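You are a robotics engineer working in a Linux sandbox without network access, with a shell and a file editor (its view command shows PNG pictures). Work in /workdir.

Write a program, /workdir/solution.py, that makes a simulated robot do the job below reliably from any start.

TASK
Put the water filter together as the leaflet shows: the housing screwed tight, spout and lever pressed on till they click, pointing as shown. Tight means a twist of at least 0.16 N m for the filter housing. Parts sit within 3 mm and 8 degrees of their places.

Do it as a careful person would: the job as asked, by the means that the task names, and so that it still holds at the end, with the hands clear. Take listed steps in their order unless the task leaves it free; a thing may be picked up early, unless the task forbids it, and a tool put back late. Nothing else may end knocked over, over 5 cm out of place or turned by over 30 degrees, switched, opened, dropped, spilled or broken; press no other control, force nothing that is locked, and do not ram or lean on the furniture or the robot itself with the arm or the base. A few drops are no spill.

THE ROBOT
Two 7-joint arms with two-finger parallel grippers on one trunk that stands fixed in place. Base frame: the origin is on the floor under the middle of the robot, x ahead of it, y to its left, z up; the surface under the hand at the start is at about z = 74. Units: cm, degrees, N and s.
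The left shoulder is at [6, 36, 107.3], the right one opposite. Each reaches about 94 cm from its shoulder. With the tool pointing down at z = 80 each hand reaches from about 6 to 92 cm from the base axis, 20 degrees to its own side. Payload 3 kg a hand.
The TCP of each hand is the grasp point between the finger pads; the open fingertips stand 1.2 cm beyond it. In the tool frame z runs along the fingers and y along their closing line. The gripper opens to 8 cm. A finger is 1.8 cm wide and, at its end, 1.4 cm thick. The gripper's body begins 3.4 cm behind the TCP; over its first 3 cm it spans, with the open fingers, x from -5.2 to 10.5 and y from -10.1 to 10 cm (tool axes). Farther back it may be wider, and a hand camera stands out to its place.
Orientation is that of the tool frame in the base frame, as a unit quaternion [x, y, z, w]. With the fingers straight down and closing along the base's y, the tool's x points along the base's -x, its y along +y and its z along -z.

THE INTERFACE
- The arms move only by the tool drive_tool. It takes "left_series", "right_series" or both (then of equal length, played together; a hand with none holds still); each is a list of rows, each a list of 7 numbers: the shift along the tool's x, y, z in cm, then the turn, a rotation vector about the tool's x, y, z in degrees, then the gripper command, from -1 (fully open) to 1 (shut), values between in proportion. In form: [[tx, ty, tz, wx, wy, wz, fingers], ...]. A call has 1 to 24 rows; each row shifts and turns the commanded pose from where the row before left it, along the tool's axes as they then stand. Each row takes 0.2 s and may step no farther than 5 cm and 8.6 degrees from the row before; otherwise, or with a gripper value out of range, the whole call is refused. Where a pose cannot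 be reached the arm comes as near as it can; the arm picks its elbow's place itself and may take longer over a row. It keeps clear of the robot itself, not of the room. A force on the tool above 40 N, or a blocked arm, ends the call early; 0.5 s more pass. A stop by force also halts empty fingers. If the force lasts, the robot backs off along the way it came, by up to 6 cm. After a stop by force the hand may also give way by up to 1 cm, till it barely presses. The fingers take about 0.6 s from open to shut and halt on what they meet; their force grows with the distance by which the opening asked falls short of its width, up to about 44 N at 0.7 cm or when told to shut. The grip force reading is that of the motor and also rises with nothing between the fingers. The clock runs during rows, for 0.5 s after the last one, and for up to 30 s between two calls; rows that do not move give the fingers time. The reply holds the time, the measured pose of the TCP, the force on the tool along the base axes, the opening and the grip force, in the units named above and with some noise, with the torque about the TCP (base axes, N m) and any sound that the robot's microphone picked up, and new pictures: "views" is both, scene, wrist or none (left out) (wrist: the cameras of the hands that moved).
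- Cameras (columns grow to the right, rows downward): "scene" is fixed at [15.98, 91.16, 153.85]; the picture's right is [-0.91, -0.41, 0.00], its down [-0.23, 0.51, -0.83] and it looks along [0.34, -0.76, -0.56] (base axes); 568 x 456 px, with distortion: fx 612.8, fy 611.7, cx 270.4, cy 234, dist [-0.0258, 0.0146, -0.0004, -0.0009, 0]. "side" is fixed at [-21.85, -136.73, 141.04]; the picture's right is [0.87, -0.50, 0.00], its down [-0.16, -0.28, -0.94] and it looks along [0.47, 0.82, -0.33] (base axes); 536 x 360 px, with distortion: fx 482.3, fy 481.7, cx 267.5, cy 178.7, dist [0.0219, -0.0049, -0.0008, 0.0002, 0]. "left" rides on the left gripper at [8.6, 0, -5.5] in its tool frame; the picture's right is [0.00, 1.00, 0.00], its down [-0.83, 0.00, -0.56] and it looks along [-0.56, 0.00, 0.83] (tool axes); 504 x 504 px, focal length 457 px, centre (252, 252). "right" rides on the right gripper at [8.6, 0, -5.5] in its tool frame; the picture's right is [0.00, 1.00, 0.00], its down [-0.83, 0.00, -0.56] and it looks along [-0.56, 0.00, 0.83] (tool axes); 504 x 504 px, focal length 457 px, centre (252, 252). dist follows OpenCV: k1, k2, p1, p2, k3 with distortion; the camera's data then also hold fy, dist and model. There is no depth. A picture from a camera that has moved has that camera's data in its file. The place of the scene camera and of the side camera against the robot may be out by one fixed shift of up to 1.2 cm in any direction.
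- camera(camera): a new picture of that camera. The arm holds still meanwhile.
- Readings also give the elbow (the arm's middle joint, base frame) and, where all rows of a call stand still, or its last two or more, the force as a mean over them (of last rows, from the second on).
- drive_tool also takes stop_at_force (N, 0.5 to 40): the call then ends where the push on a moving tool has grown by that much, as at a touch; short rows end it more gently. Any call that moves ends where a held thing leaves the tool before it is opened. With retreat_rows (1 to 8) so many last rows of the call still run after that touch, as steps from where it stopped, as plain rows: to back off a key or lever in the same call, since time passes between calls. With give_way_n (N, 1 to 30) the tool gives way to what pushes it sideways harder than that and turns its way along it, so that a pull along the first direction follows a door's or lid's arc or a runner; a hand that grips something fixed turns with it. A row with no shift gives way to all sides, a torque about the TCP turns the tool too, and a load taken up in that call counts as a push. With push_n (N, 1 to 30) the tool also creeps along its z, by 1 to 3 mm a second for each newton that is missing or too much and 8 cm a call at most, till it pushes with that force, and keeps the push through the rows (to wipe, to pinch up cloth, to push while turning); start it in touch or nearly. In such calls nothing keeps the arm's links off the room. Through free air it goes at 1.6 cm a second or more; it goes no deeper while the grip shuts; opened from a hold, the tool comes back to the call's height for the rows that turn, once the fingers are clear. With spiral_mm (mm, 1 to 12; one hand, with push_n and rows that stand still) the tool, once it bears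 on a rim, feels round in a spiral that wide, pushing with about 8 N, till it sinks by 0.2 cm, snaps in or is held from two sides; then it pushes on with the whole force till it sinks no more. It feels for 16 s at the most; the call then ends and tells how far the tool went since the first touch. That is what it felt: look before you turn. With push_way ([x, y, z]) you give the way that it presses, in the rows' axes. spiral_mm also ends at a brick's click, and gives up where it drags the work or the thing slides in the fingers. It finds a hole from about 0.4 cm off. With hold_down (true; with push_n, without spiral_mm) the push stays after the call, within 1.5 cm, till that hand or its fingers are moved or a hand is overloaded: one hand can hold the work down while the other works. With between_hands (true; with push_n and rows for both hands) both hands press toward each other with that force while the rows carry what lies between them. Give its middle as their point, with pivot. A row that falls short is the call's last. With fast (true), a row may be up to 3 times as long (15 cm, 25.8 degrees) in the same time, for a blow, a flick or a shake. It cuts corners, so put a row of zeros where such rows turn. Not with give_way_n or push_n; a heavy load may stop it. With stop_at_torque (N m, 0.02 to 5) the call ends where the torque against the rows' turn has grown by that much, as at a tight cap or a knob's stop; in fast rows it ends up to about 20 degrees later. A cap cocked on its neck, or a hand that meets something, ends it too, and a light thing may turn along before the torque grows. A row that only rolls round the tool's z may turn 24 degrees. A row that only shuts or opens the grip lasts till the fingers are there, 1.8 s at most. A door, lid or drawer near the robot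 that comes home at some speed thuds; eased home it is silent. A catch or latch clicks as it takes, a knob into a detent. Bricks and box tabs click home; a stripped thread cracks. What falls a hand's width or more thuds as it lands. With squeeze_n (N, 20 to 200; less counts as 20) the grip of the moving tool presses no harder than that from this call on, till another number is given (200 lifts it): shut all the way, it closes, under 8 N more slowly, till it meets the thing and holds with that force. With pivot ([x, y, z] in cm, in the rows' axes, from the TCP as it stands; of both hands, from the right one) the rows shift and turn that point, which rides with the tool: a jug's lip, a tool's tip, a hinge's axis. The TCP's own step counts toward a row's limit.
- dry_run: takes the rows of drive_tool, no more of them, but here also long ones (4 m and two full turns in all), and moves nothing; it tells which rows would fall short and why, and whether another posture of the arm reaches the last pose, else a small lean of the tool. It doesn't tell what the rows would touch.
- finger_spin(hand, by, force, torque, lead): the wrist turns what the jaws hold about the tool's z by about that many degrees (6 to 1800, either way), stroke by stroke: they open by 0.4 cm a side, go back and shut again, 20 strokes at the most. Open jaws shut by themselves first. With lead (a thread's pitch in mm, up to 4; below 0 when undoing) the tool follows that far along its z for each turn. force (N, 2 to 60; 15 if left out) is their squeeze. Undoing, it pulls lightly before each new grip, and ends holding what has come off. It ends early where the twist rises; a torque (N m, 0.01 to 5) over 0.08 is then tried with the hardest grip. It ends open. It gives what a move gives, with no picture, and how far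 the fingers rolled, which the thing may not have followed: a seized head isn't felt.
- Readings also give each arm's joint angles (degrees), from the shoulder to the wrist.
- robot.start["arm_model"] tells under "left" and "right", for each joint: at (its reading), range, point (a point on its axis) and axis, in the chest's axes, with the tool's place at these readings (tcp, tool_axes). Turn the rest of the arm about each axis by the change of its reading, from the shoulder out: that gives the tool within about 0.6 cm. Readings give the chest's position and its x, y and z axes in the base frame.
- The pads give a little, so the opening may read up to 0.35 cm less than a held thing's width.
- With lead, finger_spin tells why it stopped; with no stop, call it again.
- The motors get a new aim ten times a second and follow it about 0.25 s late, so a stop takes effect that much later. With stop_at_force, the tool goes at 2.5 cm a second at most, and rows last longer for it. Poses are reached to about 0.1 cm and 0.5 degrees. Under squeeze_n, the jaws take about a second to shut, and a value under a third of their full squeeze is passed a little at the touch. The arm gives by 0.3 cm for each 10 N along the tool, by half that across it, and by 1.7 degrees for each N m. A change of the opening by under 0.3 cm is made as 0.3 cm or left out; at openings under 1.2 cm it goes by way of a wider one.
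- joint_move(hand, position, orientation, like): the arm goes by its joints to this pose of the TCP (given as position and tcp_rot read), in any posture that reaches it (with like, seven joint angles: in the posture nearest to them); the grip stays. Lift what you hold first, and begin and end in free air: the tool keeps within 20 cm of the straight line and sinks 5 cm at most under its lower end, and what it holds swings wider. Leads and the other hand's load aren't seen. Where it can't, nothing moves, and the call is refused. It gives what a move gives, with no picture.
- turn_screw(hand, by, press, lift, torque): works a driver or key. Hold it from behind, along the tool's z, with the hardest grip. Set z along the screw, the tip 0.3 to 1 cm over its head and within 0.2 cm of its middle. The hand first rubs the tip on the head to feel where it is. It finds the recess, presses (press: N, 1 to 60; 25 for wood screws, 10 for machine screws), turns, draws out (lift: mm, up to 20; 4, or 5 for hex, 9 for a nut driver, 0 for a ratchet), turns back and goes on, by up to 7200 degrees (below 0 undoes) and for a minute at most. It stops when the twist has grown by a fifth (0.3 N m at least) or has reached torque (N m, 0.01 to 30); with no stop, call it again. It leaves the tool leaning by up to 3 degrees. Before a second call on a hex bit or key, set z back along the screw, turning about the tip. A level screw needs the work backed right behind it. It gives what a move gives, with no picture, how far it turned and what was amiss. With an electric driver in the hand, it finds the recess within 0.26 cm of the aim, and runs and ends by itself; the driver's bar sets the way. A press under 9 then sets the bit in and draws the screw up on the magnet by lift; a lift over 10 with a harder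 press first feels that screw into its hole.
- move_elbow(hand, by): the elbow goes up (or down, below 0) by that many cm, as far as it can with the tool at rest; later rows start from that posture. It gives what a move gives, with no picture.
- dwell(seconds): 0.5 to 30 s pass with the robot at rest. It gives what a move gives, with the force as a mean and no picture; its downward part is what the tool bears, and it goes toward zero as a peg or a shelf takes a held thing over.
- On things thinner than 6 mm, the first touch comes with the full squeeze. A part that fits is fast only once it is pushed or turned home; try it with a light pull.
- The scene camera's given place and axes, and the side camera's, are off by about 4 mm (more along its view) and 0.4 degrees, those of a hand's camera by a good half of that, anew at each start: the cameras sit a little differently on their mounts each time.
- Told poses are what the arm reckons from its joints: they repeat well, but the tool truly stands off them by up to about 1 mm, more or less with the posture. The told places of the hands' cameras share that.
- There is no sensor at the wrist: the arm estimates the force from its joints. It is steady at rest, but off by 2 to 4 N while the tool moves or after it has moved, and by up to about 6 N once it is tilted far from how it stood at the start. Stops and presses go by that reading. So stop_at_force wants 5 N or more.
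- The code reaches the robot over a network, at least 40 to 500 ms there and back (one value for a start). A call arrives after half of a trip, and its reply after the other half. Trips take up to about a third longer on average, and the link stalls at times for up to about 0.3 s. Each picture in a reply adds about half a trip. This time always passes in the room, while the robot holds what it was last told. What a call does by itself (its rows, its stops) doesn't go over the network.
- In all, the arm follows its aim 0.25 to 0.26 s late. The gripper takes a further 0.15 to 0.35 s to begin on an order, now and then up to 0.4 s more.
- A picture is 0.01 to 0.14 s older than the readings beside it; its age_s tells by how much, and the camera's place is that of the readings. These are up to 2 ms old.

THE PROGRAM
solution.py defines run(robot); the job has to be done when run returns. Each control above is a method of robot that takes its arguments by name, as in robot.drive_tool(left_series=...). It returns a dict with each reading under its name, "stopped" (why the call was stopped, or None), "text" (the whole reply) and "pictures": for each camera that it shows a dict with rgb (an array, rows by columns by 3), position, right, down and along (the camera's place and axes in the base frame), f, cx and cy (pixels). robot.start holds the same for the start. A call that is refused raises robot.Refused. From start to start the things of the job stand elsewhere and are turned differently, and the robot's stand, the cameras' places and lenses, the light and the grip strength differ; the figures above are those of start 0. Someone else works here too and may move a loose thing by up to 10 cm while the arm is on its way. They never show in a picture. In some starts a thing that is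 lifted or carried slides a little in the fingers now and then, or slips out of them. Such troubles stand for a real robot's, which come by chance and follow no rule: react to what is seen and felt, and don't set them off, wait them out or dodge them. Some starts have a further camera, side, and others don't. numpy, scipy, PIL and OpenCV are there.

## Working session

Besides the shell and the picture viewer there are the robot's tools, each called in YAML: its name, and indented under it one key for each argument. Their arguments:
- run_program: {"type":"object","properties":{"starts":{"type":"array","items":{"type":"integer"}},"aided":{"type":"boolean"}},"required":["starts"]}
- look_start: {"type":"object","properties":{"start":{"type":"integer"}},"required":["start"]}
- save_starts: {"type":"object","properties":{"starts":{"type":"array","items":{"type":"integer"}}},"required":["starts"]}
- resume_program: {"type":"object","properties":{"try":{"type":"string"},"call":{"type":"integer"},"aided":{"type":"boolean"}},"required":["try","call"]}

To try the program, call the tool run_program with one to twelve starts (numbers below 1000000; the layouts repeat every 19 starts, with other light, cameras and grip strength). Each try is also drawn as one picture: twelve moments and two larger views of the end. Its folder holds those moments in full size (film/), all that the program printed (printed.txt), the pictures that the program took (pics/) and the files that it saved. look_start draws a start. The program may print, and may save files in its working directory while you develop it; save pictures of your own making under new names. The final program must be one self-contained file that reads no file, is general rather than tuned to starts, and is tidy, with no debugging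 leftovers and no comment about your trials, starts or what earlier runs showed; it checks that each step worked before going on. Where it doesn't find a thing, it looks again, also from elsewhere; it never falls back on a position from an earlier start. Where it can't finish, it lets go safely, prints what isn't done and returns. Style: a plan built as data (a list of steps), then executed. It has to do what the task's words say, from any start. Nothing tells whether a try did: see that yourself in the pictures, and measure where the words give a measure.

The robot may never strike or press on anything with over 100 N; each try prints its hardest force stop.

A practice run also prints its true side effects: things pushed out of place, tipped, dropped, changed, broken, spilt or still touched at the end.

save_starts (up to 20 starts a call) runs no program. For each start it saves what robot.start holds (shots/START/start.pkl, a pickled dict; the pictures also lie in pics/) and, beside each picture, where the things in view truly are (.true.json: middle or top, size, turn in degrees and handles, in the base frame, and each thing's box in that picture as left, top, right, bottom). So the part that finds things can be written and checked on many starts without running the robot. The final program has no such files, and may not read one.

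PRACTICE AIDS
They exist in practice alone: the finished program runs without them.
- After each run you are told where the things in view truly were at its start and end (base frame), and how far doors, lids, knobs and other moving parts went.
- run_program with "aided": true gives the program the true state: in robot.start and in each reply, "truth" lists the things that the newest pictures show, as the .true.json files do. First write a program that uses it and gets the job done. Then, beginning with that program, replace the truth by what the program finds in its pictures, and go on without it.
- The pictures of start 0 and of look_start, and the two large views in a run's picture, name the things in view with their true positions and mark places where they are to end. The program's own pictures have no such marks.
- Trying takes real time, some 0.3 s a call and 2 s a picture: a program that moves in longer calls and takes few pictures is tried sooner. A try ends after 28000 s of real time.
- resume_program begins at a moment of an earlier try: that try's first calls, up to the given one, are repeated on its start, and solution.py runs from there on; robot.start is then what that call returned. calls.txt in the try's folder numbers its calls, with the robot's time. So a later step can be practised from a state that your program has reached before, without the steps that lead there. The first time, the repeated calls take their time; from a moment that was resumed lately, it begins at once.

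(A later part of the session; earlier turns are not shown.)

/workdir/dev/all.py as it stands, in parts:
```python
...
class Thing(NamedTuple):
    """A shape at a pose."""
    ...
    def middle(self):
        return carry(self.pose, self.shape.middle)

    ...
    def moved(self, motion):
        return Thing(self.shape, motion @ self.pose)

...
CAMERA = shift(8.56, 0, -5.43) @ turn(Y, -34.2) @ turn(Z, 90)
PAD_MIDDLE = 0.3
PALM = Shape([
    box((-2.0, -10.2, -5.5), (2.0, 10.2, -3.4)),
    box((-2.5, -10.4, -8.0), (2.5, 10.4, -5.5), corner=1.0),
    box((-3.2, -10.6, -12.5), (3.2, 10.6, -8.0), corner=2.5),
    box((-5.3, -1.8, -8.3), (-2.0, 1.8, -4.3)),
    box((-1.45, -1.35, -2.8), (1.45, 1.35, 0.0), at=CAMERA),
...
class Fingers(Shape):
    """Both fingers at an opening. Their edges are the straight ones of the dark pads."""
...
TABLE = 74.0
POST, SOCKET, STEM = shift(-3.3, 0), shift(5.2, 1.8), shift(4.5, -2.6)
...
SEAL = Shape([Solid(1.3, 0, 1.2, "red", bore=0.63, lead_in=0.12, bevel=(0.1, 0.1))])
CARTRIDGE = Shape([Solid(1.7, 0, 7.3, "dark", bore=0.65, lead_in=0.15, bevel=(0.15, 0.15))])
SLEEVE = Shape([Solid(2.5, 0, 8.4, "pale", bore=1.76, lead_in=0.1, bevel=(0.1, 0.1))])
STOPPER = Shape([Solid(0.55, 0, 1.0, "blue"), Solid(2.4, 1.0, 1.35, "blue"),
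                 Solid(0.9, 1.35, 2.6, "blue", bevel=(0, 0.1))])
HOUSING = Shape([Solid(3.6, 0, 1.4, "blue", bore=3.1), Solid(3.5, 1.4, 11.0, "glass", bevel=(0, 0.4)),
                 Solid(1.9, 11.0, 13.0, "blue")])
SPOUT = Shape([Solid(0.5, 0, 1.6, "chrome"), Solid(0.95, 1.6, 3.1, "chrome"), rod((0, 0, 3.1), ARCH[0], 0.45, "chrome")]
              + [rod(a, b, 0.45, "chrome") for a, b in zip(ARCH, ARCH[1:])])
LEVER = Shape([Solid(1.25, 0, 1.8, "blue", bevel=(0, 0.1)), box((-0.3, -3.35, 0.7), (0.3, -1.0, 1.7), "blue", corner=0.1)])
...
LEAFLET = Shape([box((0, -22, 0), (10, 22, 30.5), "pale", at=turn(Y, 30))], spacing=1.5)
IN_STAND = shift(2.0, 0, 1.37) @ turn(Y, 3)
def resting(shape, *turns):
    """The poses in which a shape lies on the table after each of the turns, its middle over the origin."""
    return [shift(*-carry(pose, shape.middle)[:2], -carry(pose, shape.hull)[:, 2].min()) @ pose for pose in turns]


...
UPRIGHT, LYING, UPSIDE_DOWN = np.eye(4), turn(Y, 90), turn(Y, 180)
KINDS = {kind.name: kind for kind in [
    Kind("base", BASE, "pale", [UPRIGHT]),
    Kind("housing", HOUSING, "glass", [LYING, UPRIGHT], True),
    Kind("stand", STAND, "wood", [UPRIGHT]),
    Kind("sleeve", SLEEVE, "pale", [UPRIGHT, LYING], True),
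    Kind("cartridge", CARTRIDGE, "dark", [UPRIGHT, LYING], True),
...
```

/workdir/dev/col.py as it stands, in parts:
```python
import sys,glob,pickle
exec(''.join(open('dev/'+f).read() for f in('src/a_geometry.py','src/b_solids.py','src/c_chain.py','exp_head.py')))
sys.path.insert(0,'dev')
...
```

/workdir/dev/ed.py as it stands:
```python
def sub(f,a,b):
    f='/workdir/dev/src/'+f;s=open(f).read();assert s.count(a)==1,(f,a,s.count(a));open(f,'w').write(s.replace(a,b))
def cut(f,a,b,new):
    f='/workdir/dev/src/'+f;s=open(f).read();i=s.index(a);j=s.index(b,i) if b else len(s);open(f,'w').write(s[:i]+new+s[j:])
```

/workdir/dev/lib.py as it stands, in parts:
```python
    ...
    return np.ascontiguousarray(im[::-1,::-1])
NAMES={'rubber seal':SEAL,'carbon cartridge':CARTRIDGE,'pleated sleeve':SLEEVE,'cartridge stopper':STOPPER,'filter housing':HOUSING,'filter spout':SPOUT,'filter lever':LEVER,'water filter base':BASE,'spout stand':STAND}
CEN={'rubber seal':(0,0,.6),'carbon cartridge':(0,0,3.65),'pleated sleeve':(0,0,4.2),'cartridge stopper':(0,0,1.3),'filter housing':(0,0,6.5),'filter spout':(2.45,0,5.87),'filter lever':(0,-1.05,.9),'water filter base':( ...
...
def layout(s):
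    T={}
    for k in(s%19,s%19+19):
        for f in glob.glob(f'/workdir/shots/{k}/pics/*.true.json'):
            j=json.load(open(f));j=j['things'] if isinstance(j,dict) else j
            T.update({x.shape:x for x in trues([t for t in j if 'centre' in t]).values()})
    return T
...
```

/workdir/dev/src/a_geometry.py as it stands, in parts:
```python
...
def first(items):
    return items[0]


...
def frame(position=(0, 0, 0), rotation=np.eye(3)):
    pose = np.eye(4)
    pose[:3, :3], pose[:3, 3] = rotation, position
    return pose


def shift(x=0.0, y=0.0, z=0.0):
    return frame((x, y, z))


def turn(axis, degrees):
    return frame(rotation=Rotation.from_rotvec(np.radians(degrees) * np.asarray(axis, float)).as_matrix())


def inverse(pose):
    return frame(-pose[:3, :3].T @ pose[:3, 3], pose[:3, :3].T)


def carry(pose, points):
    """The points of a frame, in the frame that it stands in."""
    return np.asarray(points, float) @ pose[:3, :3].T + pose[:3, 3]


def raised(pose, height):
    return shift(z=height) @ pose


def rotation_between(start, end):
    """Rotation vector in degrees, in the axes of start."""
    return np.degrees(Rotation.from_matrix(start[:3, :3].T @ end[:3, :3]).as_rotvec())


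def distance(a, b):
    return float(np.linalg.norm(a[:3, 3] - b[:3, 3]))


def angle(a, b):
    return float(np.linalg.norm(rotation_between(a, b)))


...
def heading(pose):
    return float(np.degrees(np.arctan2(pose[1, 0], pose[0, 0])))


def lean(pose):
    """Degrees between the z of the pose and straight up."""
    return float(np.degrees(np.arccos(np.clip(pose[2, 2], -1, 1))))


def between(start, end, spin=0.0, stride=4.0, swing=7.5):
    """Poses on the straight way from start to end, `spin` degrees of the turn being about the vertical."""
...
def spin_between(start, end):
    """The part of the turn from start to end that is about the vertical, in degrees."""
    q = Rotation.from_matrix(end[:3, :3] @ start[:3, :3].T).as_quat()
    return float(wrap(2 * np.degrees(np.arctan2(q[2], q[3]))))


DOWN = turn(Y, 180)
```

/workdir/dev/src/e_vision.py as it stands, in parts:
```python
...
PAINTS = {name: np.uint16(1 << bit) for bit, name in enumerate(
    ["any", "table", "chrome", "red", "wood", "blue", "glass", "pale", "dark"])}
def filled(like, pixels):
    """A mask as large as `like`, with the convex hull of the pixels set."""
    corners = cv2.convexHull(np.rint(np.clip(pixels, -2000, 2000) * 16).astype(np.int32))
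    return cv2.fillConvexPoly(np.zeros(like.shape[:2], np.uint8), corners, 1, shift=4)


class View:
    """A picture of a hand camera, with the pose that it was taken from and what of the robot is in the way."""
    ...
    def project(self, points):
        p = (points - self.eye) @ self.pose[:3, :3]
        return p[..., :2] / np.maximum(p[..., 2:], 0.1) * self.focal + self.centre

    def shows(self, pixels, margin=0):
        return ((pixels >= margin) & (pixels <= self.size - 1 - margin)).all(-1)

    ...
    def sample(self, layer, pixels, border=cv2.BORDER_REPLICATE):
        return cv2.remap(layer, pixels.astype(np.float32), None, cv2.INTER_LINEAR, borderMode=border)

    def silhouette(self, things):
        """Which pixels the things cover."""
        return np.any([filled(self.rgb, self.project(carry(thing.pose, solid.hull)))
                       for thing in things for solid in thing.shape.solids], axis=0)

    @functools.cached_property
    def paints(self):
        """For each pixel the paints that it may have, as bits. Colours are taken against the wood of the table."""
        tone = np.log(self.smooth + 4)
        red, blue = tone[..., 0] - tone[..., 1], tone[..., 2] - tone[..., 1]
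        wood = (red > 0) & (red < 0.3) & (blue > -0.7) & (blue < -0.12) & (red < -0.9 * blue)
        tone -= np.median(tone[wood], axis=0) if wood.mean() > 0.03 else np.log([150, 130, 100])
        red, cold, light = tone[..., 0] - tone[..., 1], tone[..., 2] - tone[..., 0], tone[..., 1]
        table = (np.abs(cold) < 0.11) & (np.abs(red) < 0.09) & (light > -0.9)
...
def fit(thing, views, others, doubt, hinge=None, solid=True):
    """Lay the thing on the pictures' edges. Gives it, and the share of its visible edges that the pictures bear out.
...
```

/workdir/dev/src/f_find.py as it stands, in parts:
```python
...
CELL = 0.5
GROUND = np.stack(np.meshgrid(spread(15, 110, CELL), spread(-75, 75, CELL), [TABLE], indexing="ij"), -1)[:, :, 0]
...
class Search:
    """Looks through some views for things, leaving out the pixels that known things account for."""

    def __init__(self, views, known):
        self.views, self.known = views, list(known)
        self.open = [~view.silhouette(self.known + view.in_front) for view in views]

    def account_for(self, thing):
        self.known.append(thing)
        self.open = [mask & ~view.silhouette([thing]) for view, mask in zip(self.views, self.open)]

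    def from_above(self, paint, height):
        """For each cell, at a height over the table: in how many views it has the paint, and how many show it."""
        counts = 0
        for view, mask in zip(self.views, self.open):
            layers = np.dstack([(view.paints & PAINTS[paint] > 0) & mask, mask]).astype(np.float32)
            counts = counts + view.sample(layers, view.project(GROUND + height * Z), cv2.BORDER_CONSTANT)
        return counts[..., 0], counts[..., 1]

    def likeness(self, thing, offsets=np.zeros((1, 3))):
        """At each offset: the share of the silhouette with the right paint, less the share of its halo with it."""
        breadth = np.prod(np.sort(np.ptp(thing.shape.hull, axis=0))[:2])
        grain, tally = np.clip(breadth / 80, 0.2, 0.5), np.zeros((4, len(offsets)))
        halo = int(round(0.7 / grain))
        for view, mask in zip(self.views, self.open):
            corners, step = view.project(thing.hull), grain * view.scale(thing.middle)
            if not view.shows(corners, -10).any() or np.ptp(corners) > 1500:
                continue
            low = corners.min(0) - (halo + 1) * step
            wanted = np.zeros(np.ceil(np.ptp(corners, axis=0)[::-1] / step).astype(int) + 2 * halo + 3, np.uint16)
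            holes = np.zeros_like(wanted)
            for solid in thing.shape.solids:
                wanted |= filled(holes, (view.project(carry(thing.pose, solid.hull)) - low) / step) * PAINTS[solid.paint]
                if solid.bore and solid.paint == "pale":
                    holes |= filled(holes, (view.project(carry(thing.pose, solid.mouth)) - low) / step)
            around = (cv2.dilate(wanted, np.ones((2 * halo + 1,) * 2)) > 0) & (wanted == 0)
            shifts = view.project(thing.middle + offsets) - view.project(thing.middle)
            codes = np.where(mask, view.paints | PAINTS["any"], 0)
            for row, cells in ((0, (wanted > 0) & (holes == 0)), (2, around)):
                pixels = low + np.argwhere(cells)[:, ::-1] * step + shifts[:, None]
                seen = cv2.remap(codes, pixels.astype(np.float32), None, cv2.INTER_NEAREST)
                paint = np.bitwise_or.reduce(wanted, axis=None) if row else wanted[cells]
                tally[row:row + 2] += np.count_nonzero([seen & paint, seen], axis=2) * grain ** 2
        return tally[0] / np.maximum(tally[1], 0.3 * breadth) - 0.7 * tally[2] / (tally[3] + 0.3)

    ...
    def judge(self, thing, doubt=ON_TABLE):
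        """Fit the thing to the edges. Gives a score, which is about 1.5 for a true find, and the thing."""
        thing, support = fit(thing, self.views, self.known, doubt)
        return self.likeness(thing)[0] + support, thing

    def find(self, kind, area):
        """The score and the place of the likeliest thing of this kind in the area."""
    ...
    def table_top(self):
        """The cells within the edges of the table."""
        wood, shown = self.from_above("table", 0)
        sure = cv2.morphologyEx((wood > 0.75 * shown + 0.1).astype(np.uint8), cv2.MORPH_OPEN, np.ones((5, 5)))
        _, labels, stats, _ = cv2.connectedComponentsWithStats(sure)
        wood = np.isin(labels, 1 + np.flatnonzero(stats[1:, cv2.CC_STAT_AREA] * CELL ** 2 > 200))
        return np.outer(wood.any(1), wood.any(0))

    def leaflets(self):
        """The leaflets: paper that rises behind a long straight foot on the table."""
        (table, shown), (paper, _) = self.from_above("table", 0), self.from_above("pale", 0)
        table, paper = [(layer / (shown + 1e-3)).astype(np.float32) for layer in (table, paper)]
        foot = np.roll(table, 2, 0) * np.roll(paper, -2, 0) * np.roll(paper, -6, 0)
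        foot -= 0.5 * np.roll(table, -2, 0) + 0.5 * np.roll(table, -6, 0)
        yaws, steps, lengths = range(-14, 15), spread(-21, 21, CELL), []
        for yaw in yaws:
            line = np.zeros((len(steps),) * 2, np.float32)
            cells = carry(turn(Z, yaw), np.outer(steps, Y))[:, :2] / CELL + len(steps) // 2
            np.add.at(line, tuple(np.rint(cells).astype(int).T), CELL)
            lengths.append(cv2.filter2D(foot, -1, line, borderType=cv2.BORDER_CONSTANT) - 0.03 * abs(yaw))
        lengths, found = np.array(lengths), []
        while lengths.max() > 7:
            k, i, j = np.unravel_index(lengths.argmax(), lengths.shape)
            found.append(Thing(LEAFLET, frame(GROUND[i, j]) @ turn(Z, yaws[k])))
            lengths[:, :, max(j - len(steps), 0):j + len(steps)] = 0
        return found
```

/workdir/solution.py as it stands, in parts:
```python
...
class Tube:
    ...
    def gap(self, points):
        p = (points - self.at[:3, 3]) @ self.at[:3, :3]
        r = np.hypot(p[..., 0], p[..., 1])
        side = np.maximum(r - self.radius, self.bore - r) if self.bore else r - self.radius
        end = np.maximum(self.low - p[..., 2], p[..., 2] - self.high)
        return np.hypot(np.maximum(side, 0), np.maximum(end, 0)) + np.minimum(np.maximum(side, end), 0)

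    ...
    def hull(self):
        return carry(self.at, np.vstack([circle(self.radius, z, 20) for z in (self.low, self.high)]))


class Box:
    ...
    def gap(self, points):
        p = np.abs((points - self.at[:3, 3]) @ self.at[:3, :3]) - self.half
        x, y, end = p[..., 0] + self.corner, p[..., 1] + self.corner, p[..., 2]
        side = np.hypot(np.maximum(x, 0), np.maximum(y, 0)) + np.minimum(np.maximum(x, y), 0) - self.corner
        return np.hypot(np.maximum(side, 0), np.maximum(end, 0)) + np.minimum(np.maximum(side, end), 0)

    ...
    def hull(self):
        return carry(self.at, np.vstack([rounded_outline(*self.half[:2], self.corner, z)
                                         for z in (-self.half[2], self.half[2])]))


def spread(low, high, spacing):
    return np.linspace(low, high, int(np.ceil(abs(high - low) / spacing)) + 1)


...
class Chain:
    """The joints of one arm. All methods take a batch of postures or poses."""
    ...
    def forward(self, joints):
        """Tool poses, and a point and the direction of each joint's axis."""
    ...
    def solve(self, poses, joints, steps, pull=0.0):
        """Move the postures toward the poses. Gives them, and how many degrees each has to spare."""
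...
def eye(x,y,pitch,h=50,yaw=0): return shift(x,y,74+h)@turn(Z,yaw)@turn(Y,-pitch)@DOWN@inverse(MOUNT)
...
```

```bash
cd /workdir/dev; python - <<'E'
from ed import *
sub('a_geometry.py','''def rotation_between''','''def at_level(pose, z):
    return raised(pose, z - pose[2, 3])


def rotation_between''')
cut('f_find.py','    def __init__(self, views, known)','    def from_above','''    def __init__(self, views, known):
        self.views, self.known = views, []
        self.codes = [np.where(view.silhouette(view.in_front), 0, view.paints | PAINTS["any"]) for view in views]
        self.account_for(*known)

    def account_for(self, *things):
        self.known += things
        for view, codes in zip(self.views, self.codes):
            codes[view.silhouette(things)] = 0

''')
sub('f_find.py','''        for view, mask in zip(self.views, self.open):
            layers = np.dstack([(view.paints & PAINTS[paint] > 0) & mask, mask]).astype(np.float32)''','''        for view, codes in zip(self.views, self.codes):
            layers = np.dstack([codes & PAINTS[paint] > 0, codes > 0]).astype(np.float32)''')
sub('f_find.py','''        for view, mask in zip(self.views, self.open):
            corners''','''        for view, codes in zip(self.views, self.codes):
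            corners''')
sub('f_find.py','''            codes = np.where(mask, view.paints | PAINTS["any"], 0)
''','')
sub('f_find.py','''    def leaflets(self):''','''    def clutter(self, top):
        """Points of what else may stand on the table: where no view sees through to the wood."""
        points = []
        for height in (1.5, 3.5, 5.0):
            wood, shown = self.from_above("table", height)
            taken = cv2.morphologyEx(((wood < 0.3) & (shown > 0.7) & top).astype(np.uint8), cv2.MORPH_OPEN, np.ones((4, 4)))
            points.append(GROUND[::3, ::3][taken[::3, ::3] > 0] + height * Z)
        return np.vstack(points)

    def leaflets(self):''')
cut('e_vision.py','        return np.any([filled','    @functools','''        cover = np.zeros(self.rgb.shape[:2], np.uint8)
        for thing in things:
            for solid in thing.shape.solids:
                corners = carry(thing.pose, solid.hull)
                cover |= filled(cover, self.project(corners)) * self.faces(corners)
        return cover > 0

''')
sub('e_vision.py','''    def shows(self''','''    def faces(self, points):
        return bool(((points - self.eye) @ self.pose[:3, 2]).max() > 1)

    def shows(self''')
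E
cat > src/g_arm.py <<'E'


# ---------------------------------------------------------------- one arm

class Trouble(Exception):
    """Something did not go as it should. The step may be tried again."""


class Arm:
    """One arm with its gripper and camera. `aim` is where the tool is taken to be, `load` what it holds (tool frame)."""

    def __init__(self, robot, side):
        start = robot.start
        self.robot, self.side = robot, side
        self.chain = Chain(start["arm_model"][side], frame(start["chest position"], np.array(start["chest axes"]).T))
        self.park = shift(38, 52 if side == "left" else -52, TABLE + 34) @ DOWN
        self.mount, self.mount_support = CAMERA, 0.7
        self.opening, self.load = 8.0, None
        self.read(start)
        self.aim = self.pose

    def read(self, reply):
        def reading(name):
            return np.array(reply[f"{self.side}_{name}"], float)

        self.pose = frame(reading("position"), Rotation.from_quat(reading("tcp_rot")).as_matrix())
        self.joints, self.width = reading("joint angles"), float(reading("width"))
        self.force, self.torque = reading("contact_force"), reading("wrist_torque")
        self.heard = str(reply.get("heard") or "")
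        return reply.get("stopped")

    @property
    def held(self):
        return self.load.moved(self.aim)

    def play(self, path, **options):
        """Go through the poses. Gives the reason if the robot stopped early."""
        for begin in range(0, len(path), 24):
            rows = []
            for pose in path[begin:begin + 24]:
                step = np.r_[(inverse(self.aim) @ pose)[:3, 3], rotation_between(self.aim, pose), 1 - self.opening / 4]
                rows.append(step.tolist())
                self.aim = pose
            stopped = self.read(self.robot.drive_tool(**{f"{self.side}_series": rows}, **options))
            if stopped or "push_n" in options:
                self.aim = self.pose
            if stopped:
                return stopped
        return None

    def follow(self, path):
        """Go through the poses in free air."""
        stopped = self.play(path)
        if stopped or distance(self.pose, path[-1]) > 1.5 or angle(self.pose, path[-1]) > 4:
            self.aim = self.pose
            raise Trouble(f"the {self.side} arm did not get where it should: {stopped or 'out of reach'}")

    def line(self, goal):
        self.follow(between(self.aim, goal))

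    def feel_to(self, goal, force, last_stride=0.2):
        """Go straight to the goal, slowly at the end, and stop at a touch. Gives the centimetres still to go."""
        path = between(self.aim, goal, stride=last_stride, swing=2.0)
        quick = max(len(path) - int(1.2 / last_stride), 0)
        self.play(path[:quick][::-2][::-1] + path[quick:], stop_at_force=force)
        return distance(self.aim, goal)

    def jaws(self, opening):
        self.opening = float(np.clip(opening, 0, 8))
        self.play([self.aim])

    def jump(self, goal, joints):
        """Go by the joints, into the given posture."""
        try:
            stopped = self.read(self.robot.joint_move(
                hand=self.side, position=goal[:3, 3].tolist(), like=joints.tolist(),
                orientation=Rotation.from_matrix(goal[:3, :3]).as_quat().tolist()))
        except self.robot.Refused as refusal:
            stopped = str(refusal)
        self.aim = self.pose
        if stopped:
            raise Trouble(f"the {self.side} arm did not get where it should: {stopped}")

    def look(self):
        """Take a picture. The finger pads in it tell how the camera really sits on its mount."""
        picture = self.robot.camera(camera=self.side)["pictures"][self.side]
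        axes = Rotation.from_matrix(np.array([picture[name] for name in ("right", "down", "along")]).T)
        self.aim = frame(picture["position"], axes.as_matrix()) @ inverse(CAMERA)
        fingers = Thing(Fingers(self.width), np.eye(4))
        if self.load is None and self.mount_support < 0.86:
            doubt = np.array([0.17, 0.17, 0.3, 0.03, 0.03, 0.15])
            seen, support = fit(fingers, [View(picture, CAMERA, [])], [], doubt, CAMERA, solid=False)
            if support > self.mount_support:
                self.mount, self.mount_support = inverse(seen.pose) @ CAMERA, support
        return View(picture, self.aim @ self.mount, [fingers.moved(self.aim)])
E
cat > src/h_planning.py <<'E'


# ---------------------------------------------------------------- choosing grips and ways

LOOK_FROM = 7.0
CRUISE = TABLE + 23.0


class Room:
    """What stands on the table: known things, and clutter of which only the rough bulk is known."""

    def __init__(self, things, clutter):
        self.things, self.clutter = things, clutter
        self.points = np.vstack([np.zeros((0, 3))] + [thing.skin for thing in things])

    @staticmethod
    def least_gaps(points, poses, bodies):
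        gaps = np.full(len(poses), 3.0)
        for body in bodies:
            low, high = body.shape.hull.min(0) - 3, body.shape.hull.max(0) + 3
            for k, pose in enumerate(poses):
                local = carry(inverse(pose @ body.pose), points)
                local = local[((local > low) & (local < high)).all(1)]
                if len(local):
                    gaps[k] = min(gaps[k], body.shape.gap(local).min())
        return gaps

    def clearance(self, poses, bodies):
        """How near the bodies, which ride with the tool, come to a known thing at each pose; 3 cm at the most."""
        places = np.reshape(poses, (-1, 4, 4))[:, :3, 3]
        near = ((self.points > places.min(0, initial=999) - 32) & (self.points < places.max(0, initial=-999) + 32)).all(1)
        return self.least_gaps(self.points[near], poses, bodies)

    def arm_clearance(self, chain, joints):
        balls = chain.balls(joints)
        gaps = [thing.gap(balls) for thing in self.things if thing.shape is LEAFLET] + [balls[..., 2] - TABLE - 6]
        return np.min(gaps, axis=(0, 2)) - 6.0


def hand(opening):
    return [Thing(PALM, np.eye(4)), Thing(Fingers(opening), np.eye(4))]


def lowest(poses, bodies):
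    """The height of the lowest point of the bodies at each pose."""
    poses = np.reshape(poses, (-1, 4, 4))
    return (poses[:, 2, :3] @ np.vstack([body.hull for body in bodies]).T).min(1) + poses[:, 2, 3]


def way_by_rows(arm, goal, room):
    """Poses that lead up, across and down to the goal, no higher than the things on the way require."""
    bodies = hand(arm.width) + [arm.load] * (arm.load is not None)
    spin = spin_between(arm.aim, goal)
    spins = [spin, spin - 360 * np.sign(spin)]
    for height in range(0, 30, 2):
        start, end = [at_level(pose, max(arm.aim[2, 3], goal[2, 3]) + height) for pose in (arm.aim, goal)]
        for spin in list(spins):
            across = between(start, end, spin, stride=2.0, swing=3.75)
            checked = [start] + across[:-1] if height else across[:-1]
            if lowest([start] + across, bodies).min() < TABLE + 1.0:
                continue
            if min(room.clearance(checked, bodies).min(initial=3), Room.least_gaps(room.clutter, checked, bodies).min(initial=3) + 1) < 1.0 and height < 28:
                continue
            path = between(arm.aim, start) + across[::-2][::-1] + between(end, goal)
            joints, spare = arm.chain.follow(path, arm.joints)
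            if spare[2:].min(initial=9) > 2 and room.arm_clearance(arm.chain, joints).min() > 1:
                return path
            spins.remove(spin)
    return None


def way_by_joints(arm, goal, room):
    """Poses above the tool and above the goal between which the arm can swing freely, and the posture to end in."""
    bodies = hand(arm.width) + [arm.load] * (arm.load is not None)
    for level in CRUISE + np.arange(0, 21, 4):
        start, end = [raised(pose, max(level - lowest(pose, bodies)[0], 0)) for pose in (arm.aim, goal)]
        postures, spare = arm.chain.postures([goal])
        ends = [arm.chain.follow(between(low, high), joints)[0][-1]
                for low, high, joints in ((arm.aim, start, arm.joints), (goal, end, postures[0]))]
        sweep = np.linspace(*ends, 24)
        tools = arm.chain.forward(sweep)[0]
        if (room.clearance(tools[1:-1], bodies).min() > 2.5 and room.arm_clearance(arm.chain, sweep).min() > 1
                and tools[:, 2, 3].min() > min(start[2, 3], end[2, 3]) - 8):
            return start, end, ends[1]
    raise Trouble(f"there is no free way for the {arm.side} arm")


class Grip(NamedTuple):
    """A way to hold a part: the tool's pose in the part's frame, and the part's width between the pads."""
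    tool: np.ndarray
    width: float
    for_seating: bool
    cost: float


def grips(shape, height, width, spins=(0,), tilts=(0,), for_seating=True, cost=0.0):
    """The grips with the pads' middle at a height on the part's z that leave the part room in the hand."""
    found = []
    for spin, tilt in itertools.product(spins, tilts):
        tool = shift(z=height) @ turn(Z, spin) @ DOWN @ turn(Y, tilt) @ shift(z=-PAD_MIDDLE)
        skin = carry(inverse(tool), shape.skin)
        if PALM.gap(skin).min() > 0.25 and Fingers(width + 0.3).gap(skin).min() > 0.04:
            found.append(Grip(tool, width, for_seating, cost + abs(tilt) / 60))
    return found


class Reach:
    """How well each arm can hold a part at a pose: by each grip, and in each of the part's equal positions."""

    def __init__(self, arms, pose, equals, grips, room):
        self.places = np.array([pose @ equal for equal in equals])
        self.worth, self.joints = {}, {}
        tools = np.array([self.places @ grip.tool for grip in grips]).reshape(-1, 4, 4)
        openings = np.repeat([grip.width + SLACK for grip in grips], len(equals))
        room_left = np.minimum(lowest(tools, hand(8)[:1]) - TABLE - 0.3, 2.0)
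        for opening in set(openings):
            room_left[(openings == opening) & (lowest(tools, hand(opening)[1:]) < TABLE + 0.05)] = -1
        spares = {}
        for arm in arms:
            spares[arm], self.joints[arm] = np.full(len(tools), -90.0), np.zeros((len(tools), 7))
            some = room_left > 0.3
            if some.any():
                joints, spare = arm.chain.postures(tools[some])
                spare_above = arm.chain.solve(shift(z=LOOK_FROM) @ tools[some], joints, 4)[1]
                spares[arm][some] = np.where(room.arm_clearance(arm.chain, joints) > 1, np.minimum(spare, spare_above), -90)
                self.joints[arm][some] = joints
        room_left[np.max(list(spares.values()), axis=0) < 5] = -1
        crowding = np.zeros(len(tools))
        for opening, height in itertools.product(set(openings), (0, 3, 6)):
            some = (openings == opening) & (room_left > 0.3)
            room_left[some] = np.minimum(room_left[some], room.clearance(shift(z=height) @ tools[some], hand(opening)))
            if height == 0:
                crowding[some] = np.clip(1 - Room.least_gaps(room.clutter, tools[some], hand(opening)), 0, 2)
        for arm in arms:
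            worth = np.minimum(spares[arm], 30) / 30 + np.sqrt(np.maximum(room_left, 0)) * 1.5 - crowding
            self.worth[arm] = np.where((spares[arm] >= 5) & (room_left > 0.3), worth, -np.inf).reshape(len(grips), -1)
            self.joints[arm] = self.joints[arm].reshape(len(grips), -1, 7)

    def by_grip(self):
        return np.max([worth.max(1) for worth in self.worth.values()], axis=0)


class Leg(NamedTuple):
    """One carry: the part's pose as it is taken and as it is put down."""
    worth: float
    arm: Arm
    grip: Grip
    start: np.ndarray
    end: np.ndarray


def best_leg(start, end, grips):
    legs = []
    for arm in start.worth:
        swing = np.abs(start.joints[arm][:, :, None] - end.joints[arm][:, None]).max(-1)
        worth = start.worth[arm][:, :, None] + end.worth[arm][:, None] - swing / 300
        worth -= np.array([grip.cost for grip in grips])[:, None, None]
        g, s, e = np.unravel_index(worth.argmax(), worth.shape)
        legs.append(Leg(worth[g, s, e], arm, grips[g], start.places[s], end.places[e]))
    return max(legs, key=first)


SLACK = 1.8


def best_few(grips, worth, count=10):
    order = np.argsort(-(worth - [grip.cost for grip in grips]))
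    order = order[np.isfinite(worth[order])]
    return [grips[k] for k in order[::len(order) // count + 1]]


def plan_leg(arms, step, pose, seat, stops, room):
    """The next carry of a part: to its seat if one grip serves both ends, else to a stop for a new grip.

    Gives the leg, and whether it ends at the seat.
    """
    def reach(at, grips):
        return Reach(arms, at, step.equals, grips, room)

    seating = [grip for grip in step.grips if grip.for_seating]
    at_seat = reach(seat, seating)
    seating = [grip for grip, worth in zip(seating, at_seat.by_grip()) if np.isfinite(worth)]
    if not seating:
        raise Trouble(f"no arm can reach the seat of the {step.part}")
    at_seat = reach(seat, seating)
    direct = best_leg(reach(pose, seating), at_seat, seating)
    if np.isfinite(direct.worth):
        return direct, True
    taking = best_few(step.grips, reach(pose, step.grips).by_grip())
    if not taking:
        raise Trouble(f"no arm can take the {step.part} as it lies")
    seating = best_few(seating, at_seat.by_grip())
    at_start, at_seat, routes = reach(pose, taking), reach(seat, seating), []
    for stop in stops:
        leg = best_leg(at_start, reach(stop, taking), taking)
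        if np.isfinite(leg.worth):
            worth = leg.worth + best_leg(reach(stop, seating), at_seat, seating).worth - distance(pose, stop) / 40
            routes += [(worth, leg)] * int(np.isfinite(worth))
        if len(routes) >= 6:
            break
    if not routes:
        raise Trouble(f"there is no place to take a new grip on the {step.part}")
    return max(routes, key=first)[1], False
E
cat > src/i_job.py <<'E'


# ---------------------------------------------------------------- the plan

class Step(NamedTuple):
    """Putting one part in its place."""
    part: str
    seat: np.ndarray    # the part's pose in the frame of the base
    grips: list
    equals: list        # turns after which the part is the same
    looks: tuple        # heights over the seat at which part and base are compared; nothing touches above the last
    lower_to: float     # height over the seat to which it must go without force
    finish: str         # "drop", "screw" or "click"
    centre_on: str = "base"
    squeeze: float = 9.0    # how far the jaws are asked to shut beyond the part's width


SPINS = [turn(Z, spin) for spin in range(0, 360, 15)]


def either_way_up(height):
    return SPINS + [shift(z=height) @ UPSIDE_DOWN @ spin for spin in SPINS]


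PLAN = [
    Step("seal", POST @ shift(z=2.6), grips(SEAL, 1.05, 2.6) + grips(SEAL, 1.4, 2.6, tilts=(-45,), for_seating=False),
         either_way_up(1.2), looks=(5.3, 3.7), lower_to=1.25, finish="drop", squeeze=0.35),
    Step("cartridge", POST @ shift(z=3.8),
         grips(CARTRIDGE, 5.9, 3.4) + grips(CARTRIDGE, 5.9, 3.4, tilts=(-45, -50), for_seating=False),
         either_way_up(7.3), looks=(4.2, 2.5), lower_to=0.0, finish="drop"),
    Step("sleeve", POST @ shift(z=2.6),
         grips(SLEEVE, 7.0, 5.0) + grips(SLEEVE, 6.8, 5.0, tilts=(-45, -55), for_seating=False),
         either_way_up(8.4), looks=(10.8, 9.0), lower_to=0.0, finish="drop", centre_on="cartridge"),
    Step("stopper", POST @ shift(z=10.1), grips(STOPPER, 2.4, 1.8),
         SPINS, looks=(3.6, 1.6), lower_to=0.0, finish="drop", centre_on="cartridge"),
    Step("housing", POST @ shift(z=2.6),
         grips(HOUSING, 12.1, 3.8) + grips(HOUSING, 12.35, 3.8, tilts=(-45, -55), for_seating=False, cost=-0.5),
         SPINS, looks=(12.0, 1.9), lower_to=0.8, finish="screw"),
    Step("spout", SOCKET @ shift(z=3.1),
         grips(SPOUT, 8.4, 0.9, spins=range(-30, 31, 15), tilts=(0, -12, 12))
         + grips(SPOUT, 8.4, 0.9, spins=range(150, 211, 15), tilts=(0, -12, 12), cost=1.0),
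         [UPRIGHT], looks=(4.0, 2.1), lower_to=0.25, finish="click"),
    Step("lever", STEM @ shift(z=3.15),
         grips(LEVER, 1.35, 2.5, spins=range(0, 360, 6), tilts=(-35, -30, -25, 0, 15, 20, 25, 30)),
         [UPRIGHT], looks=(3.8, 1.6), lower_to=0.75, finish="click"),
]

STATIONS = [("left", 34, 33, 20), ("left", 34, 6, 20), ("left", 52, 16, 14),
            ("right", 34, -33, 20), ("right", 34, -6, 20), ("right", 52, -16, 14)]
FOUND = 1.1


def station(x, y, pitch, height=50.0):
    """The tool pose that holds the camera over a point of the table, pitched forward."""
    return shift(x, y, TABLE + height) @ turn(Y, -pitch) @ DOWN @ turn(Z, 90) @ inverse(CAMERA)


# ---------------------------------------------------------------- carrying it out

class Job:
    def __init__(self, robot):
        self.arms = {side: Arm(robot, side) for side in ("left", "right")}
        self.things, self.seated, self.unsure = {}, [], set(KINDS)
        self.leaflets, self.clutter, self.top = [], np.zeros((0, 3)), None

    # -- knowing where things are

    def others(self, *names):
        return [thing for name, thing in self.things.items() if name not in names]

    def room(self, *without):
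        return Room(self.others(*without) + self.leaflets, self.clutter)

    def note(self, name, thing):
        """Record where a thing is. What is seated rides with the base."""
        if name == "base" and self.seated:
            motion = thing.pose @ inverse(self.things["base"].pose)
            self.things.update({part: self.things[part].moved(motion) for part in self.seated})
        self.things[name] = thing
        self.unsure.discard(name)

    def survey(self):
        """Look over the whole table with both hands."""
        views = []
        for side, *place in STATIONS:
            arm = self.use(self.arms[side])
            self.swing(arm, station(*place))
            views.append(arm.look())
        search = Search(views, [])
        self.top, self.leaflets = search.table_top(), search.leaflets()
        search.account_for(*self.leaflets)
        self.recognise(search, self.top)
        self.clutter = search.clutter(self.top)

    def recognise(self, search, area):
        """Check the things that the views should show, and search the area for those that are missing."""
        loose = [name for name in KINDS if name not in self.seated]
        for name in loose:
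            thing = self.things.get(name)
            if thing is not None and any(view.shows(view.project(thing.hull)).mean() > 0.8 for view in search.views):
                score, seen = Search(search.views, self.others(name)).judge(thing)
                self.unsure.add(name)
                if score > FOUND:
                    self.note(name, seen)
        search.account_for(*self.others(*self.unsure))
        for name in [name for name in loose if name in self.unsure]:
            score, thing = 0.0, None
            if name == "spout" and "stand" in self.things:
                score, thing = search.judge(Thing(SPOUT, self.things["stand"].pose @ IN_STAND))
            if score < FOUND:
                score, thing = search.find(KINDS[name], area)
            if score > FOUND:
                self.note(name, thing)
                search.account_for(thing)

    def look_for(self, name):
        """Look from above round where the thing was last, then over the whole table, then from other places."""
        if name in self.things:
            x, y, _ = self.things[name].middle
            arm = self.use(self.arms["left" if y > 0 else "right"])
            views = []
            for side in (-7, 7):
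                self.swing(arm, station(np.clip(x - 14, 30, 58), y + side, 16, 44))
                views.append(arm.look())
            near = np.hypot(GROUND[..., 0] - x, GROUND[..., 1] - y) < 25
            self.recognise(Search(views, self.leaflets), self.top & near)
        if name in self.unsure:
            self.survey()
        if name in self.unsure:
            raise Trouble(f"the {name} is not to be seen")

    # -- getting about

    def use(self, arm):
        """Get the other arm out of this one's way."""
        for other in self.arms.values():
            if other is not arm and distance(other.aim, other.park) > 3:
                self.swing(other, other.park)
        return arm

    def swing(self, arm, goal):
        """Go to the goal by the joints, high above everything."""
        if self.top is None and arm.aim[2, 3] < CRUISE + 9:
            arm.line(at_level(arm.aim, CRUISE + 10))
        start, end, joints = way_by_joints(arm, goal, self.room())
        if distance(arm.aim, start) > 0.5:
            arm.line(start)
        arm.jump(end, joints)
        if distance(end, goal) > 0.5:
            arm.line(goal)

    def carry_to(self, arm, goal):
        path = way_by_rows(arm, goal, self.room())
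        if path is None:
            self.swing(arm, goal)
        else:
            arm.follow(path)

    def stops(self, name):
        """Upright poses for a part on free spots of the table, the nearest first."""
        kind, here = KINDS[name], self.things[name].middle
        inland = cv2.distanceTransform(self.top.astype(np.uint8), cv2.DIST_L2, 3) * CELL > 8
        spots = GROUND[::8, ::8][inland[::8, ::8]]
        spots = spots[np.argsort(np.linalg.norm(spots - here, axis=1))]
        taken = np.vstack([self.room(name).points, self.clutter])[:, :2]
        rest = resting(kind.shape, UPRIGHT)[0]
        needed = np.abs(carry(rest, kind.shape.hull)[:, :2]).max() + 3.5
        for spot in spots[:120]:
            if np.linalg.norm(taken - spot[:2], axis=1).min() > needed:
                yield from [frame(spot) @ turn(Z, yaw) @ rest for yaw in range(0, 1 if kind.round else 360, 60)]

    # -- handling a part

    def seat_of(self, step):
        seat = self.things["base"].pose @ step.seat
        if step.centre_on != "base":
            guide = self.things[step.centre_on]
            seat[:2, 3] = carry(guide.pose, guide.shape.hull[:, 2].max() * Z)[:2]
        return seat

    def take(self, step, leg):
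        """Go to the part, look at it from close by and grip it. False if it has to be planned anew."""
        arm, name, grip = self.use(leg.arm), step.part, leg.grip
        believed = Thing(KINDS[name].shape, leg.start)
        self.swing(arm, raised(leg.start @ grip.tool, LOOK_FROM))
        arm.jaws(grip.width + SLACK)
        score, thing = Search([arm.look()], self.others(name)).judge(believed, np.array([0.3, 0.3, 0.06, 0.3, 0.3, 3.0]))
        if score < FOUND:
            self.unsure.add(name)
            return False
        self.note(name, thing)
        tool = thing.pose @ grip.tool
        tool = raised(tool, max(TABLE + 0.12 - lowest(tool, hand(arm.width))[0], 0))
        arm.line(raised(tool, LOOK_FROM - 2.5))
        if arm.feel_to(tool, 8, 0.25) > 0.3:
            self.unsure.add(name)
            raise Trouble(f"the hand met something on its way to the {name}")
        before = arm.aim
        arm.jaws(grip.width - step.squeeze)
        if not -0.45 < arm.width - grip.width < 0.25:
            self.unsure.add(name)
            raise Trouble(f"the fingers closed to {arm.width:.1f} cm, not on the {name}")
        load = self.things.pop(name).moved(inverse(before))
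        arm.load = load.moved(shift(y=-carry(load.pose, carry(grip.tool, PAD_MIDDLE * Z))[1]))
        arm.follow(between(arm.aim, raised(arm.aim, 2.2), stride=0.75))
        return True

    def see_load(self, arm, view):
        """Find how the part sits in the fingers now."""
        hinge, others = arm.aim @ shift(z=PAD_MIDDLE), self.others()
        kept, support = fit(arm.held, [view], others, np.array([0.04, 0.02, 0.03, 0.2, 0.5, 1.5]), hinge)
        slid, better = fit(arm.held, [view], others, np.array([0.3, 0.03, 0.4, 0.5, 5.0, 2.0]), hinge)
        if better > support + 0.08:
            kept, support = slid, better
        arm.load = kept.moved(inverse(arm.aim))
        return support

    def see_base(self, view, others, doubt):
        base, support = fit(self.things["base"], [view], self.others("base") + others,
                            np.array([doubt, doubt, 0.06, 0.1, 0.1, 5 * doubt]))
        if support < 0.35:
            self.unsure.add("base")
            raise Trouble("the base is not where it was")
        self.note("base", base)

    def tool_for(self, step, arm, place):
        """The tool pose that puts the held part at the place, with no needless turn of a round one."""
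        if KINDS[step.part].round:
            place = place @ turn(Z, -heading(inverse(arm.held.pose) @ place))
        return place @ inverse(arm.load.pose)

    def release(self, step, arm, grip):
        self.note(step.part, arm.held)
        arm.load = None
        arm.jaws(grip.width + SLACK)
        arm.follow(between(arm.aim, raised(arm.aim, LOOK_FROM), stride=1.5))

    def set_down(self, step, leg):
        arm = leg.arm
        self.carry_to(arm, raised(leg.end, 2.0) @ inverse(arm.load.pose))
        self.see_load(arm, arm.look())
        tool = self.tool_for(step, arm, leg.end)
        arm.line(raised(tool, 1.2))
        arm.feel_to(raised(tool, -0.3), 5, 0.12)
        self.release(step, arm, leg.grip)

    def line_up(self, step, arm, heights):
        """Compare part and base in pictures from the heights over the seat, till the part is right above it."""
        for number, height in enumerate(list(heights) + [heights[-1]] * 2):
            if number:
                tool = raised(self.tool_for(step, arm, self.seat_of(step)), height)
                arm.line(at_level(tool, max(tool[2, 3], arm.aim[2, 3] - 0.5)))
                if arm.aim[2, 3] > tool[2, 3] + 0.05 and arm.feel_to(tool, 6, 0.25) > 0.3:
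                    raise Trouble(f"the {step.part} met something above its seat")
            view = arm.look()
            self.see_base(view, [arm.held], 0.12 if number else 0.35)
            self.see_load(arm, view)
            miss = (arm.held.pose - self.seat_of(step))[:2, 3]
            if number >= len(heights) - 1 and np.linalg.norm(miss) < 0.1 and lean(arm.held.pose) < 1.0:
                return

    def seat(self, step, leg):
        arm = leg.arm
        self.carry_to(arm, raised(leg.end, step.looks[0]) @ inverse(arm.load.pose))
        self.line_up(step, arm, step.looks)
        for attempt in range(3):
            tool = self.tool_for(step, arm, self.seat_of(step))
            arm.line(raised(tool, step.looks[-1] - 0.1))
            if arm.feel_to(raised(tool, step.lower_to), 6, 0.15) < 0.3:
                break
            arm.line(raised(tool, step.looks[-1]))
            self.line_up(step, arm, step.looks[-1:])
        else:
            raise Trouble(f"the {step.part} does not go down to its seat")
        if step.finish == "screw":
            self.screw(arm, leg.grip)
        if step.finish == "click":
            self.click(step, arm)
        self.release(step, arm, leg.grip)
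        self.check_seat(step, arm.look())

    def screw(self, arm, grip):
        """Turn the housing in strokes, pressing down so that the base stays put, until the twist says it is tight."""
        def roll(degrees, stride, **options):
            return arm.play([arm.aim @ turn(Z, part) for part in spread(0, degrees, stride)[1:]], **options)

        def ease():
            level = arm.aim
            arm.play([raised(level, 0.045 * push - 0.03)])
            arm.aim = level

        push, turned = 14, 0.0
        while turned < 1500:
            if arm.chain.high[6] - arm.joints[6] < 70:
                arm.jaws(grip.width + 2.4)
                roll(arm.chain.low[6] + 20 - arm.joints[6], 22)
                arm.jaws(0)
            before = arm.joints[6]
            stroke = min(arm.chain.high[6] - 20 - before, 160)
            stopped = arm.play([arm.aim] * 4 + [arm.aim @ turn(Z, part) for part in spread(0, stroke, 8)[1:]],
                               push_n=push, stop_at_torque=0.35)
            if stopped:
                arm.play([arm.aim] * 6 + [arm.aim @ turn(Z, min(1.5 * k, 6)) for k in range(1, 8)], push_n=push, hold_down=True)
            twist = abs(arm.torque[2])
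            ease()
            turned += arm.joints[6] - before
            if stopped and twist > 0.3:
                arm.load = arm.load.moved(np.eye(4))
                return
        raise Trouble("the housing does not get tight")

    def click(self, step, arm):
        for force in (30, 36):
            arm.play([raised(arm.aim, -0.08 * k) for k in range(1, 25)], stop_at_force=force)
            if arm.heard:
                return
        raise Trouble(f"the {step.part} does not click")

    def check_seat(self, step, view):
        name = step.part
        self.see_base(view, [], 0.5 if step.finish == "screw" else 0.15)
        seat = self.seat_of(step)
        score, thing = Search([view], []).judge(Thing(KINDS[name].shape, seat), np.array([0.08, 0.08, 0.25, 0.5, 0.5, 3.0]))
        self.note(name, thing)
        self.seated.append(name)

    def do(self, step):
        for _ in range(8):
            for name in ("base", step.part):
                if name in self.unsure:
                    self.look_for(name)
            leg, to_seat = plan_leg(list(self.arms.values()), step, self.things[step.part].pose, self.seat_of(step),
                                    self.stops(step.part), self.room(step.part))
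            if self.take(step, leg):
                if to_seat:
                    return self.seat(step, leg)
                self.set_down(step, leg)
        raise Trouble("too many tries")


def run(robot):
    job = Job(robot)
    job.survey()
    for step in PLAN:
        job.do(step)
    for arm in job.arms.values():
        job.use(arm)
E
cat > tail.py <<'E'


# ---- development logging
import pickle, time, traceback
np.set_printoptions(precision=2, suppress=True, linewidth=200)
_LOG, _NOTES = [], []
_CEN={'seal':('rubber seal',(0,0,.6)),'cartridge':('carbon cartridge',(0,0,3.65)),'sleeve':('pleated sleeve',(0,0,4.2)),'stopper':('cartridge stopper',(0,0,1.3)),'housing':('filter housing',(0,0,6.5)),'spout':('filter spout',(2.45,0,5.87)),'lever':('filter lever',(0,-1.05,.9)),'base':('water filter base',(0,.9,2.9))}
class _Proxy:
    def __init__(s, robot): s._r = robot; s.start = robot.start; s.Refused = robot.Refused; _LOG.append(('start', {}, dict(robot.start)))
    def __getattr__(s, name):
        def call(**kw):
            try: o = getattr(s._r, name)(**kw)
            except s.Refused as e: _LOG.append((name, kw, str(e))); raise
            _LOG.append((name, kw, dict(o))); return o
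        return call
_run = run
def run(robot):
    try: _run(_Proxy(robot))
    except Exception: print(traceback.format_exc()[-700:])
    finally: pickle.dump(_LOG, open('log.pkl', 'wb'))
E
cat > build.sh <<'E'
#!/bin/bash
cd /workdir/dev; if [ "$1" = final ]; then cat src/*.py > ../solution.py; else cat src/*.py tail.py > ../solution.py; fi
python -c "import ast;ast.parse(open('/workdir/solution.py').read())"; wc -l ../solution.py
E
chmod +x build.sh; ./build.sh
cat > p1.py <<'E'
t0=__import__('time').time()
exec(open('/workdir/dev/lib.py').read());print('import',time.time()-t0,[len(s.grips) for s in PLAN])
class R: pass
for s in range(int(sys.argv[1]),int(sys.argv[2])):
    r=R();r.start=pickle.load(open(f'/workdir/shots/{s}/start.pkl','rb'));J=Job(r);T=layout(s)
    lf=[t for f in glob.glob(f'/workdir/shots/{s}/pics/*.true.json')+glob.glob(f'/workdir/shots/{s+19}/pics/*.true.json') for t in json.load(open(f))['things'] if t['name']=='leaflet' and abs(t['centre'][1])<25]
    J.leaflets=[Thing(LEAFLET,frame(t['centre'][:2]+[74])@turn(Z,t['yaw']+90)@shift(-9.6)) for t in lf[:1]]
    for n,k in KINDS.items():
        if k.shape in T: J.note(n,T[k.shape])
    if 'stand' in J.things: J.note('spout',Thing(SPOUT,J.things['stand'].pose@IN_STAND))
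    J.top=(GROUND[...,0]>J.things['base'].middle[0]-28)&(GROUND[...,1]<35);out=[];t0=time.time()
    for st in PLAN:
        if st.part not in J.things: out.append(st.part+' ?');J.note(st.part,Thing(KINDS[st.part].shape,J.seat_of(st)));continue
        for k in range(3):
            try: leg,fin=plan_leg(list(J.arms.values()),st,J.things[st.part].pose,J.seat_of(st),J.stops(st.part),J.room(st.part))
            except Trouble as e: out.append('FAIL '+str(e));J.note(st.part,Thing(KINDS[st.part].shape,J.seat_of(st)));break
            a=leg.arm;a.aim=raised(leg.start@leg.grip.tool,2.2);a.joints=a.chain.postures([a.aim])[0][0];a.width=leg.grip.width;t=J.things.pop(st.part);a.load=Thing(t.shape,inverse(leg.grip.tool))
            p=way_by_rows(a,raised(leg.end,st.looks[0] if fin else 2)@leg.grip.tool,J.room())
            out.append(f"{st.part[:4]}{'' if fin else '>'} {a.side[0]}{leg.worth:.1f} "+('NOWAY' if p is None else f'{len(p)}r z{max(lowest(p,[a.load]))-74:.0f}'));J.note(st.part,Thing(t.shape,leg.end))
            if fin: break
    print(s,len(lf),' | '.join(out),round(time.time()-t0,1))
E
python p1.py 0 10 > o1.txt 2>&1 & python p1.py 10 19 > o2.txt 2>&1; wait; cat o1.txt o2.txt
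```

```text
1368 ../solution.py
import 1.2679295539855957 [2, 3, 3, 1, 3, 20, 240]
0 4 FAIL no arm can reach the seat of the seal | cart r6.2 9r z8 | slee r6.0 12r z13 | stop l5.1 13r z14 | FAIL no arm can take the housing as it lies | spou l5.7 18r z7 | leve r5.0 7r z7 2.4
1 8 FAIL no arm can reach the seat of the seal | cart r6.2 10r z8 | slee l6.0 9r z13 | stop r5.1 12r z14 | hous> r5.4 27r z11 | hous l6.2 11r z15 | spou l6.0 10r z7 | leve r4.8 20r z9 4.5
2 0 FAIL no arm can reach the seat of the seal | cart r6.1 11r z10 | slee r6.0 9r z13 | stop r5.0 13r z14 | hous> r5.3 29r z11 | hous l6.2 11r z15 | spou l6.0 10r z7 | leve l4.8 20r z15 4.0
3 8 FAIL no arm can reach the seat of the seal | cart r6.2 8r z8 | slee l6.0 9r z13 | stop l5.1 9r z14 | FAIL no arm can take the housing as it lies | spou l5.7 28r z15 | leve l4.9 14r z17 3.2
4 0 FAIL no arm can reach the seat of the seal | cart r6.2 10r z8 | slee l6.0 11r z13 | stop l5.1 11r z14 | hous> r5.5 33r z11 | hous r6.2 9r z15 | spou l5.7 27r z15 | leve l4.6 20r z17 4.2
5 8 FAIL no arm can reach the seat of the seal | cart l6.1 12r z8 | slee r6.0 13r z13 | stop r5.1 9r z14 | hous> l5.6 18r z11 | hous r6.2 10r z15 | spou l6.1 8r z7 | leve r4.5 20r z17 3.9
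6 8 FAIL no arm can reach the seat of the seal | cart l6.1 9r z8 | slee l5.9 11r z13 | stop l5.1 11r z14 | hous> r5.3 17r z11 | hous r6.2 12r z15 | spou l5.2 8r z7 | leve r4.8 17r z7 3.8
7 8 FAIL no arm can reach the seat of the seal | cart l5.6 13r z8 | slee l6.0 9r z13 | stop l5.1 8r z14 | hous> r5.4 23r z11 | hous r6.2 11r z15 | spou r6.0 13r z7 | leve r3.7 32r z17 4.0
8 8 FAIL no arm can reach the seat of the seal | cart l6.2 9r z8 | slee r6.0 9r z13 | stop l5.1 14r z14 | FAIL no arm can take the housing as it lies | spou l5.7 16r z7 | leve> r6.0 15r z12 | leve r4.5 23r z17 5.2
9 8 FAIL no arm can reach the seat of the seal | cart r6.2 8r z8 | slee r6.0 12r z13 | stop r4.8 11r z14 | FAIL no arm can take the housing as it lies | spou l5.9 23r z17 | leve r4.7 29r z17 3.1
import 1.5191082954406738 [2, 3, 3, 1, 3, 20, 240]
10 4 FAIL no arm can reach the seat of the seal | cart l6.2 10r z8 | slee r6.0 10r z13 | stop r5.1 9r z14 | FAIL no arm can take the housing as it lies | spou l5.0 20r z7 | leve l4.8 12r z17 3.5
11 8 FAIL no arm can reach the seat of the seal | cart l6.1 12r z10 | slee r6.0 13r z13 | stop r5.1 11r z14 | hous> l5.4 21r z11 | hous l6.1 12r z15 | spou r6.1 11r z7 | leve l4.6 29r z17 4.5
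12 8 FAIL no arm can reach the seat of the seal | cart l6.2 6r z8 | slee l6.0 11r z13 | stop r4.7 14r z14 | hous> r5.5 41r z11 | hous r6.2 9r z15 | spou l5.9 22r z13 | leve r4.5 39r z17 5.4
13 4 FAIL no arm can reach the seat of the seal | cart l6.1 12r z8 | slee l6.0 11r z13 | stop r5.1 9r z14 | hous> r5.4 41r z11 | hous r6.2 9r z15 | spou r5.6 25r z7 | leve l4.2 13r z17 4.5
14 8 FAIL no arm can reach the seat of the seal | cart r6.1 11r z10 | slee r6.0 8r z13 | stop r5.1 10r z14 | hous> r5.4 38r z11 | hous r6.2 11r z15 | spou l6.1 9r z7 | leve> r6.1 9r z2 | leve l4.1 20r z17 6.1
15 4 FAIL no arm can reach the seat of the seal | cart r6.2 9r z8 | slee l6.0 10r z13 | stop l5.1 12r z14 | hous> r5.7 16r z11 | hous r6.2 11r z15 | spou l5.9 14r z7 | leve l4.4 14r z7 3.2
16 8 FAIL no arm can reach the seat of the seal | cart l6.2 9r z8 | slee l6.0 11r z13 | stop l5.1 10r z14 | FAIL no arm can take the housing as it lies | spou l5.4 30r z15 | leve l4.8 12r z17 2.9
17 8 FAIL no arm can reach the seat of the seal | cart l6.2 7r z8 | slee r6.0 8r z13 | stop r5.1 9r z14 | hous> r5.5 29r z11 | hous r6.2 12r z15 | spou l6.1 8r z7 | leve l4.5 38r z17 3.9
18 4 FAIL no arm can reach the seat of the seal | cart l6.2 10r z8 | slee r6.0 11r z13 | stop r5.0 12r z14 | hous> l5.5 30r z11 | hous r6.2 11r z15 | spou l6.0 19r z17 | leve r4.7 29r z17 4.5
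```

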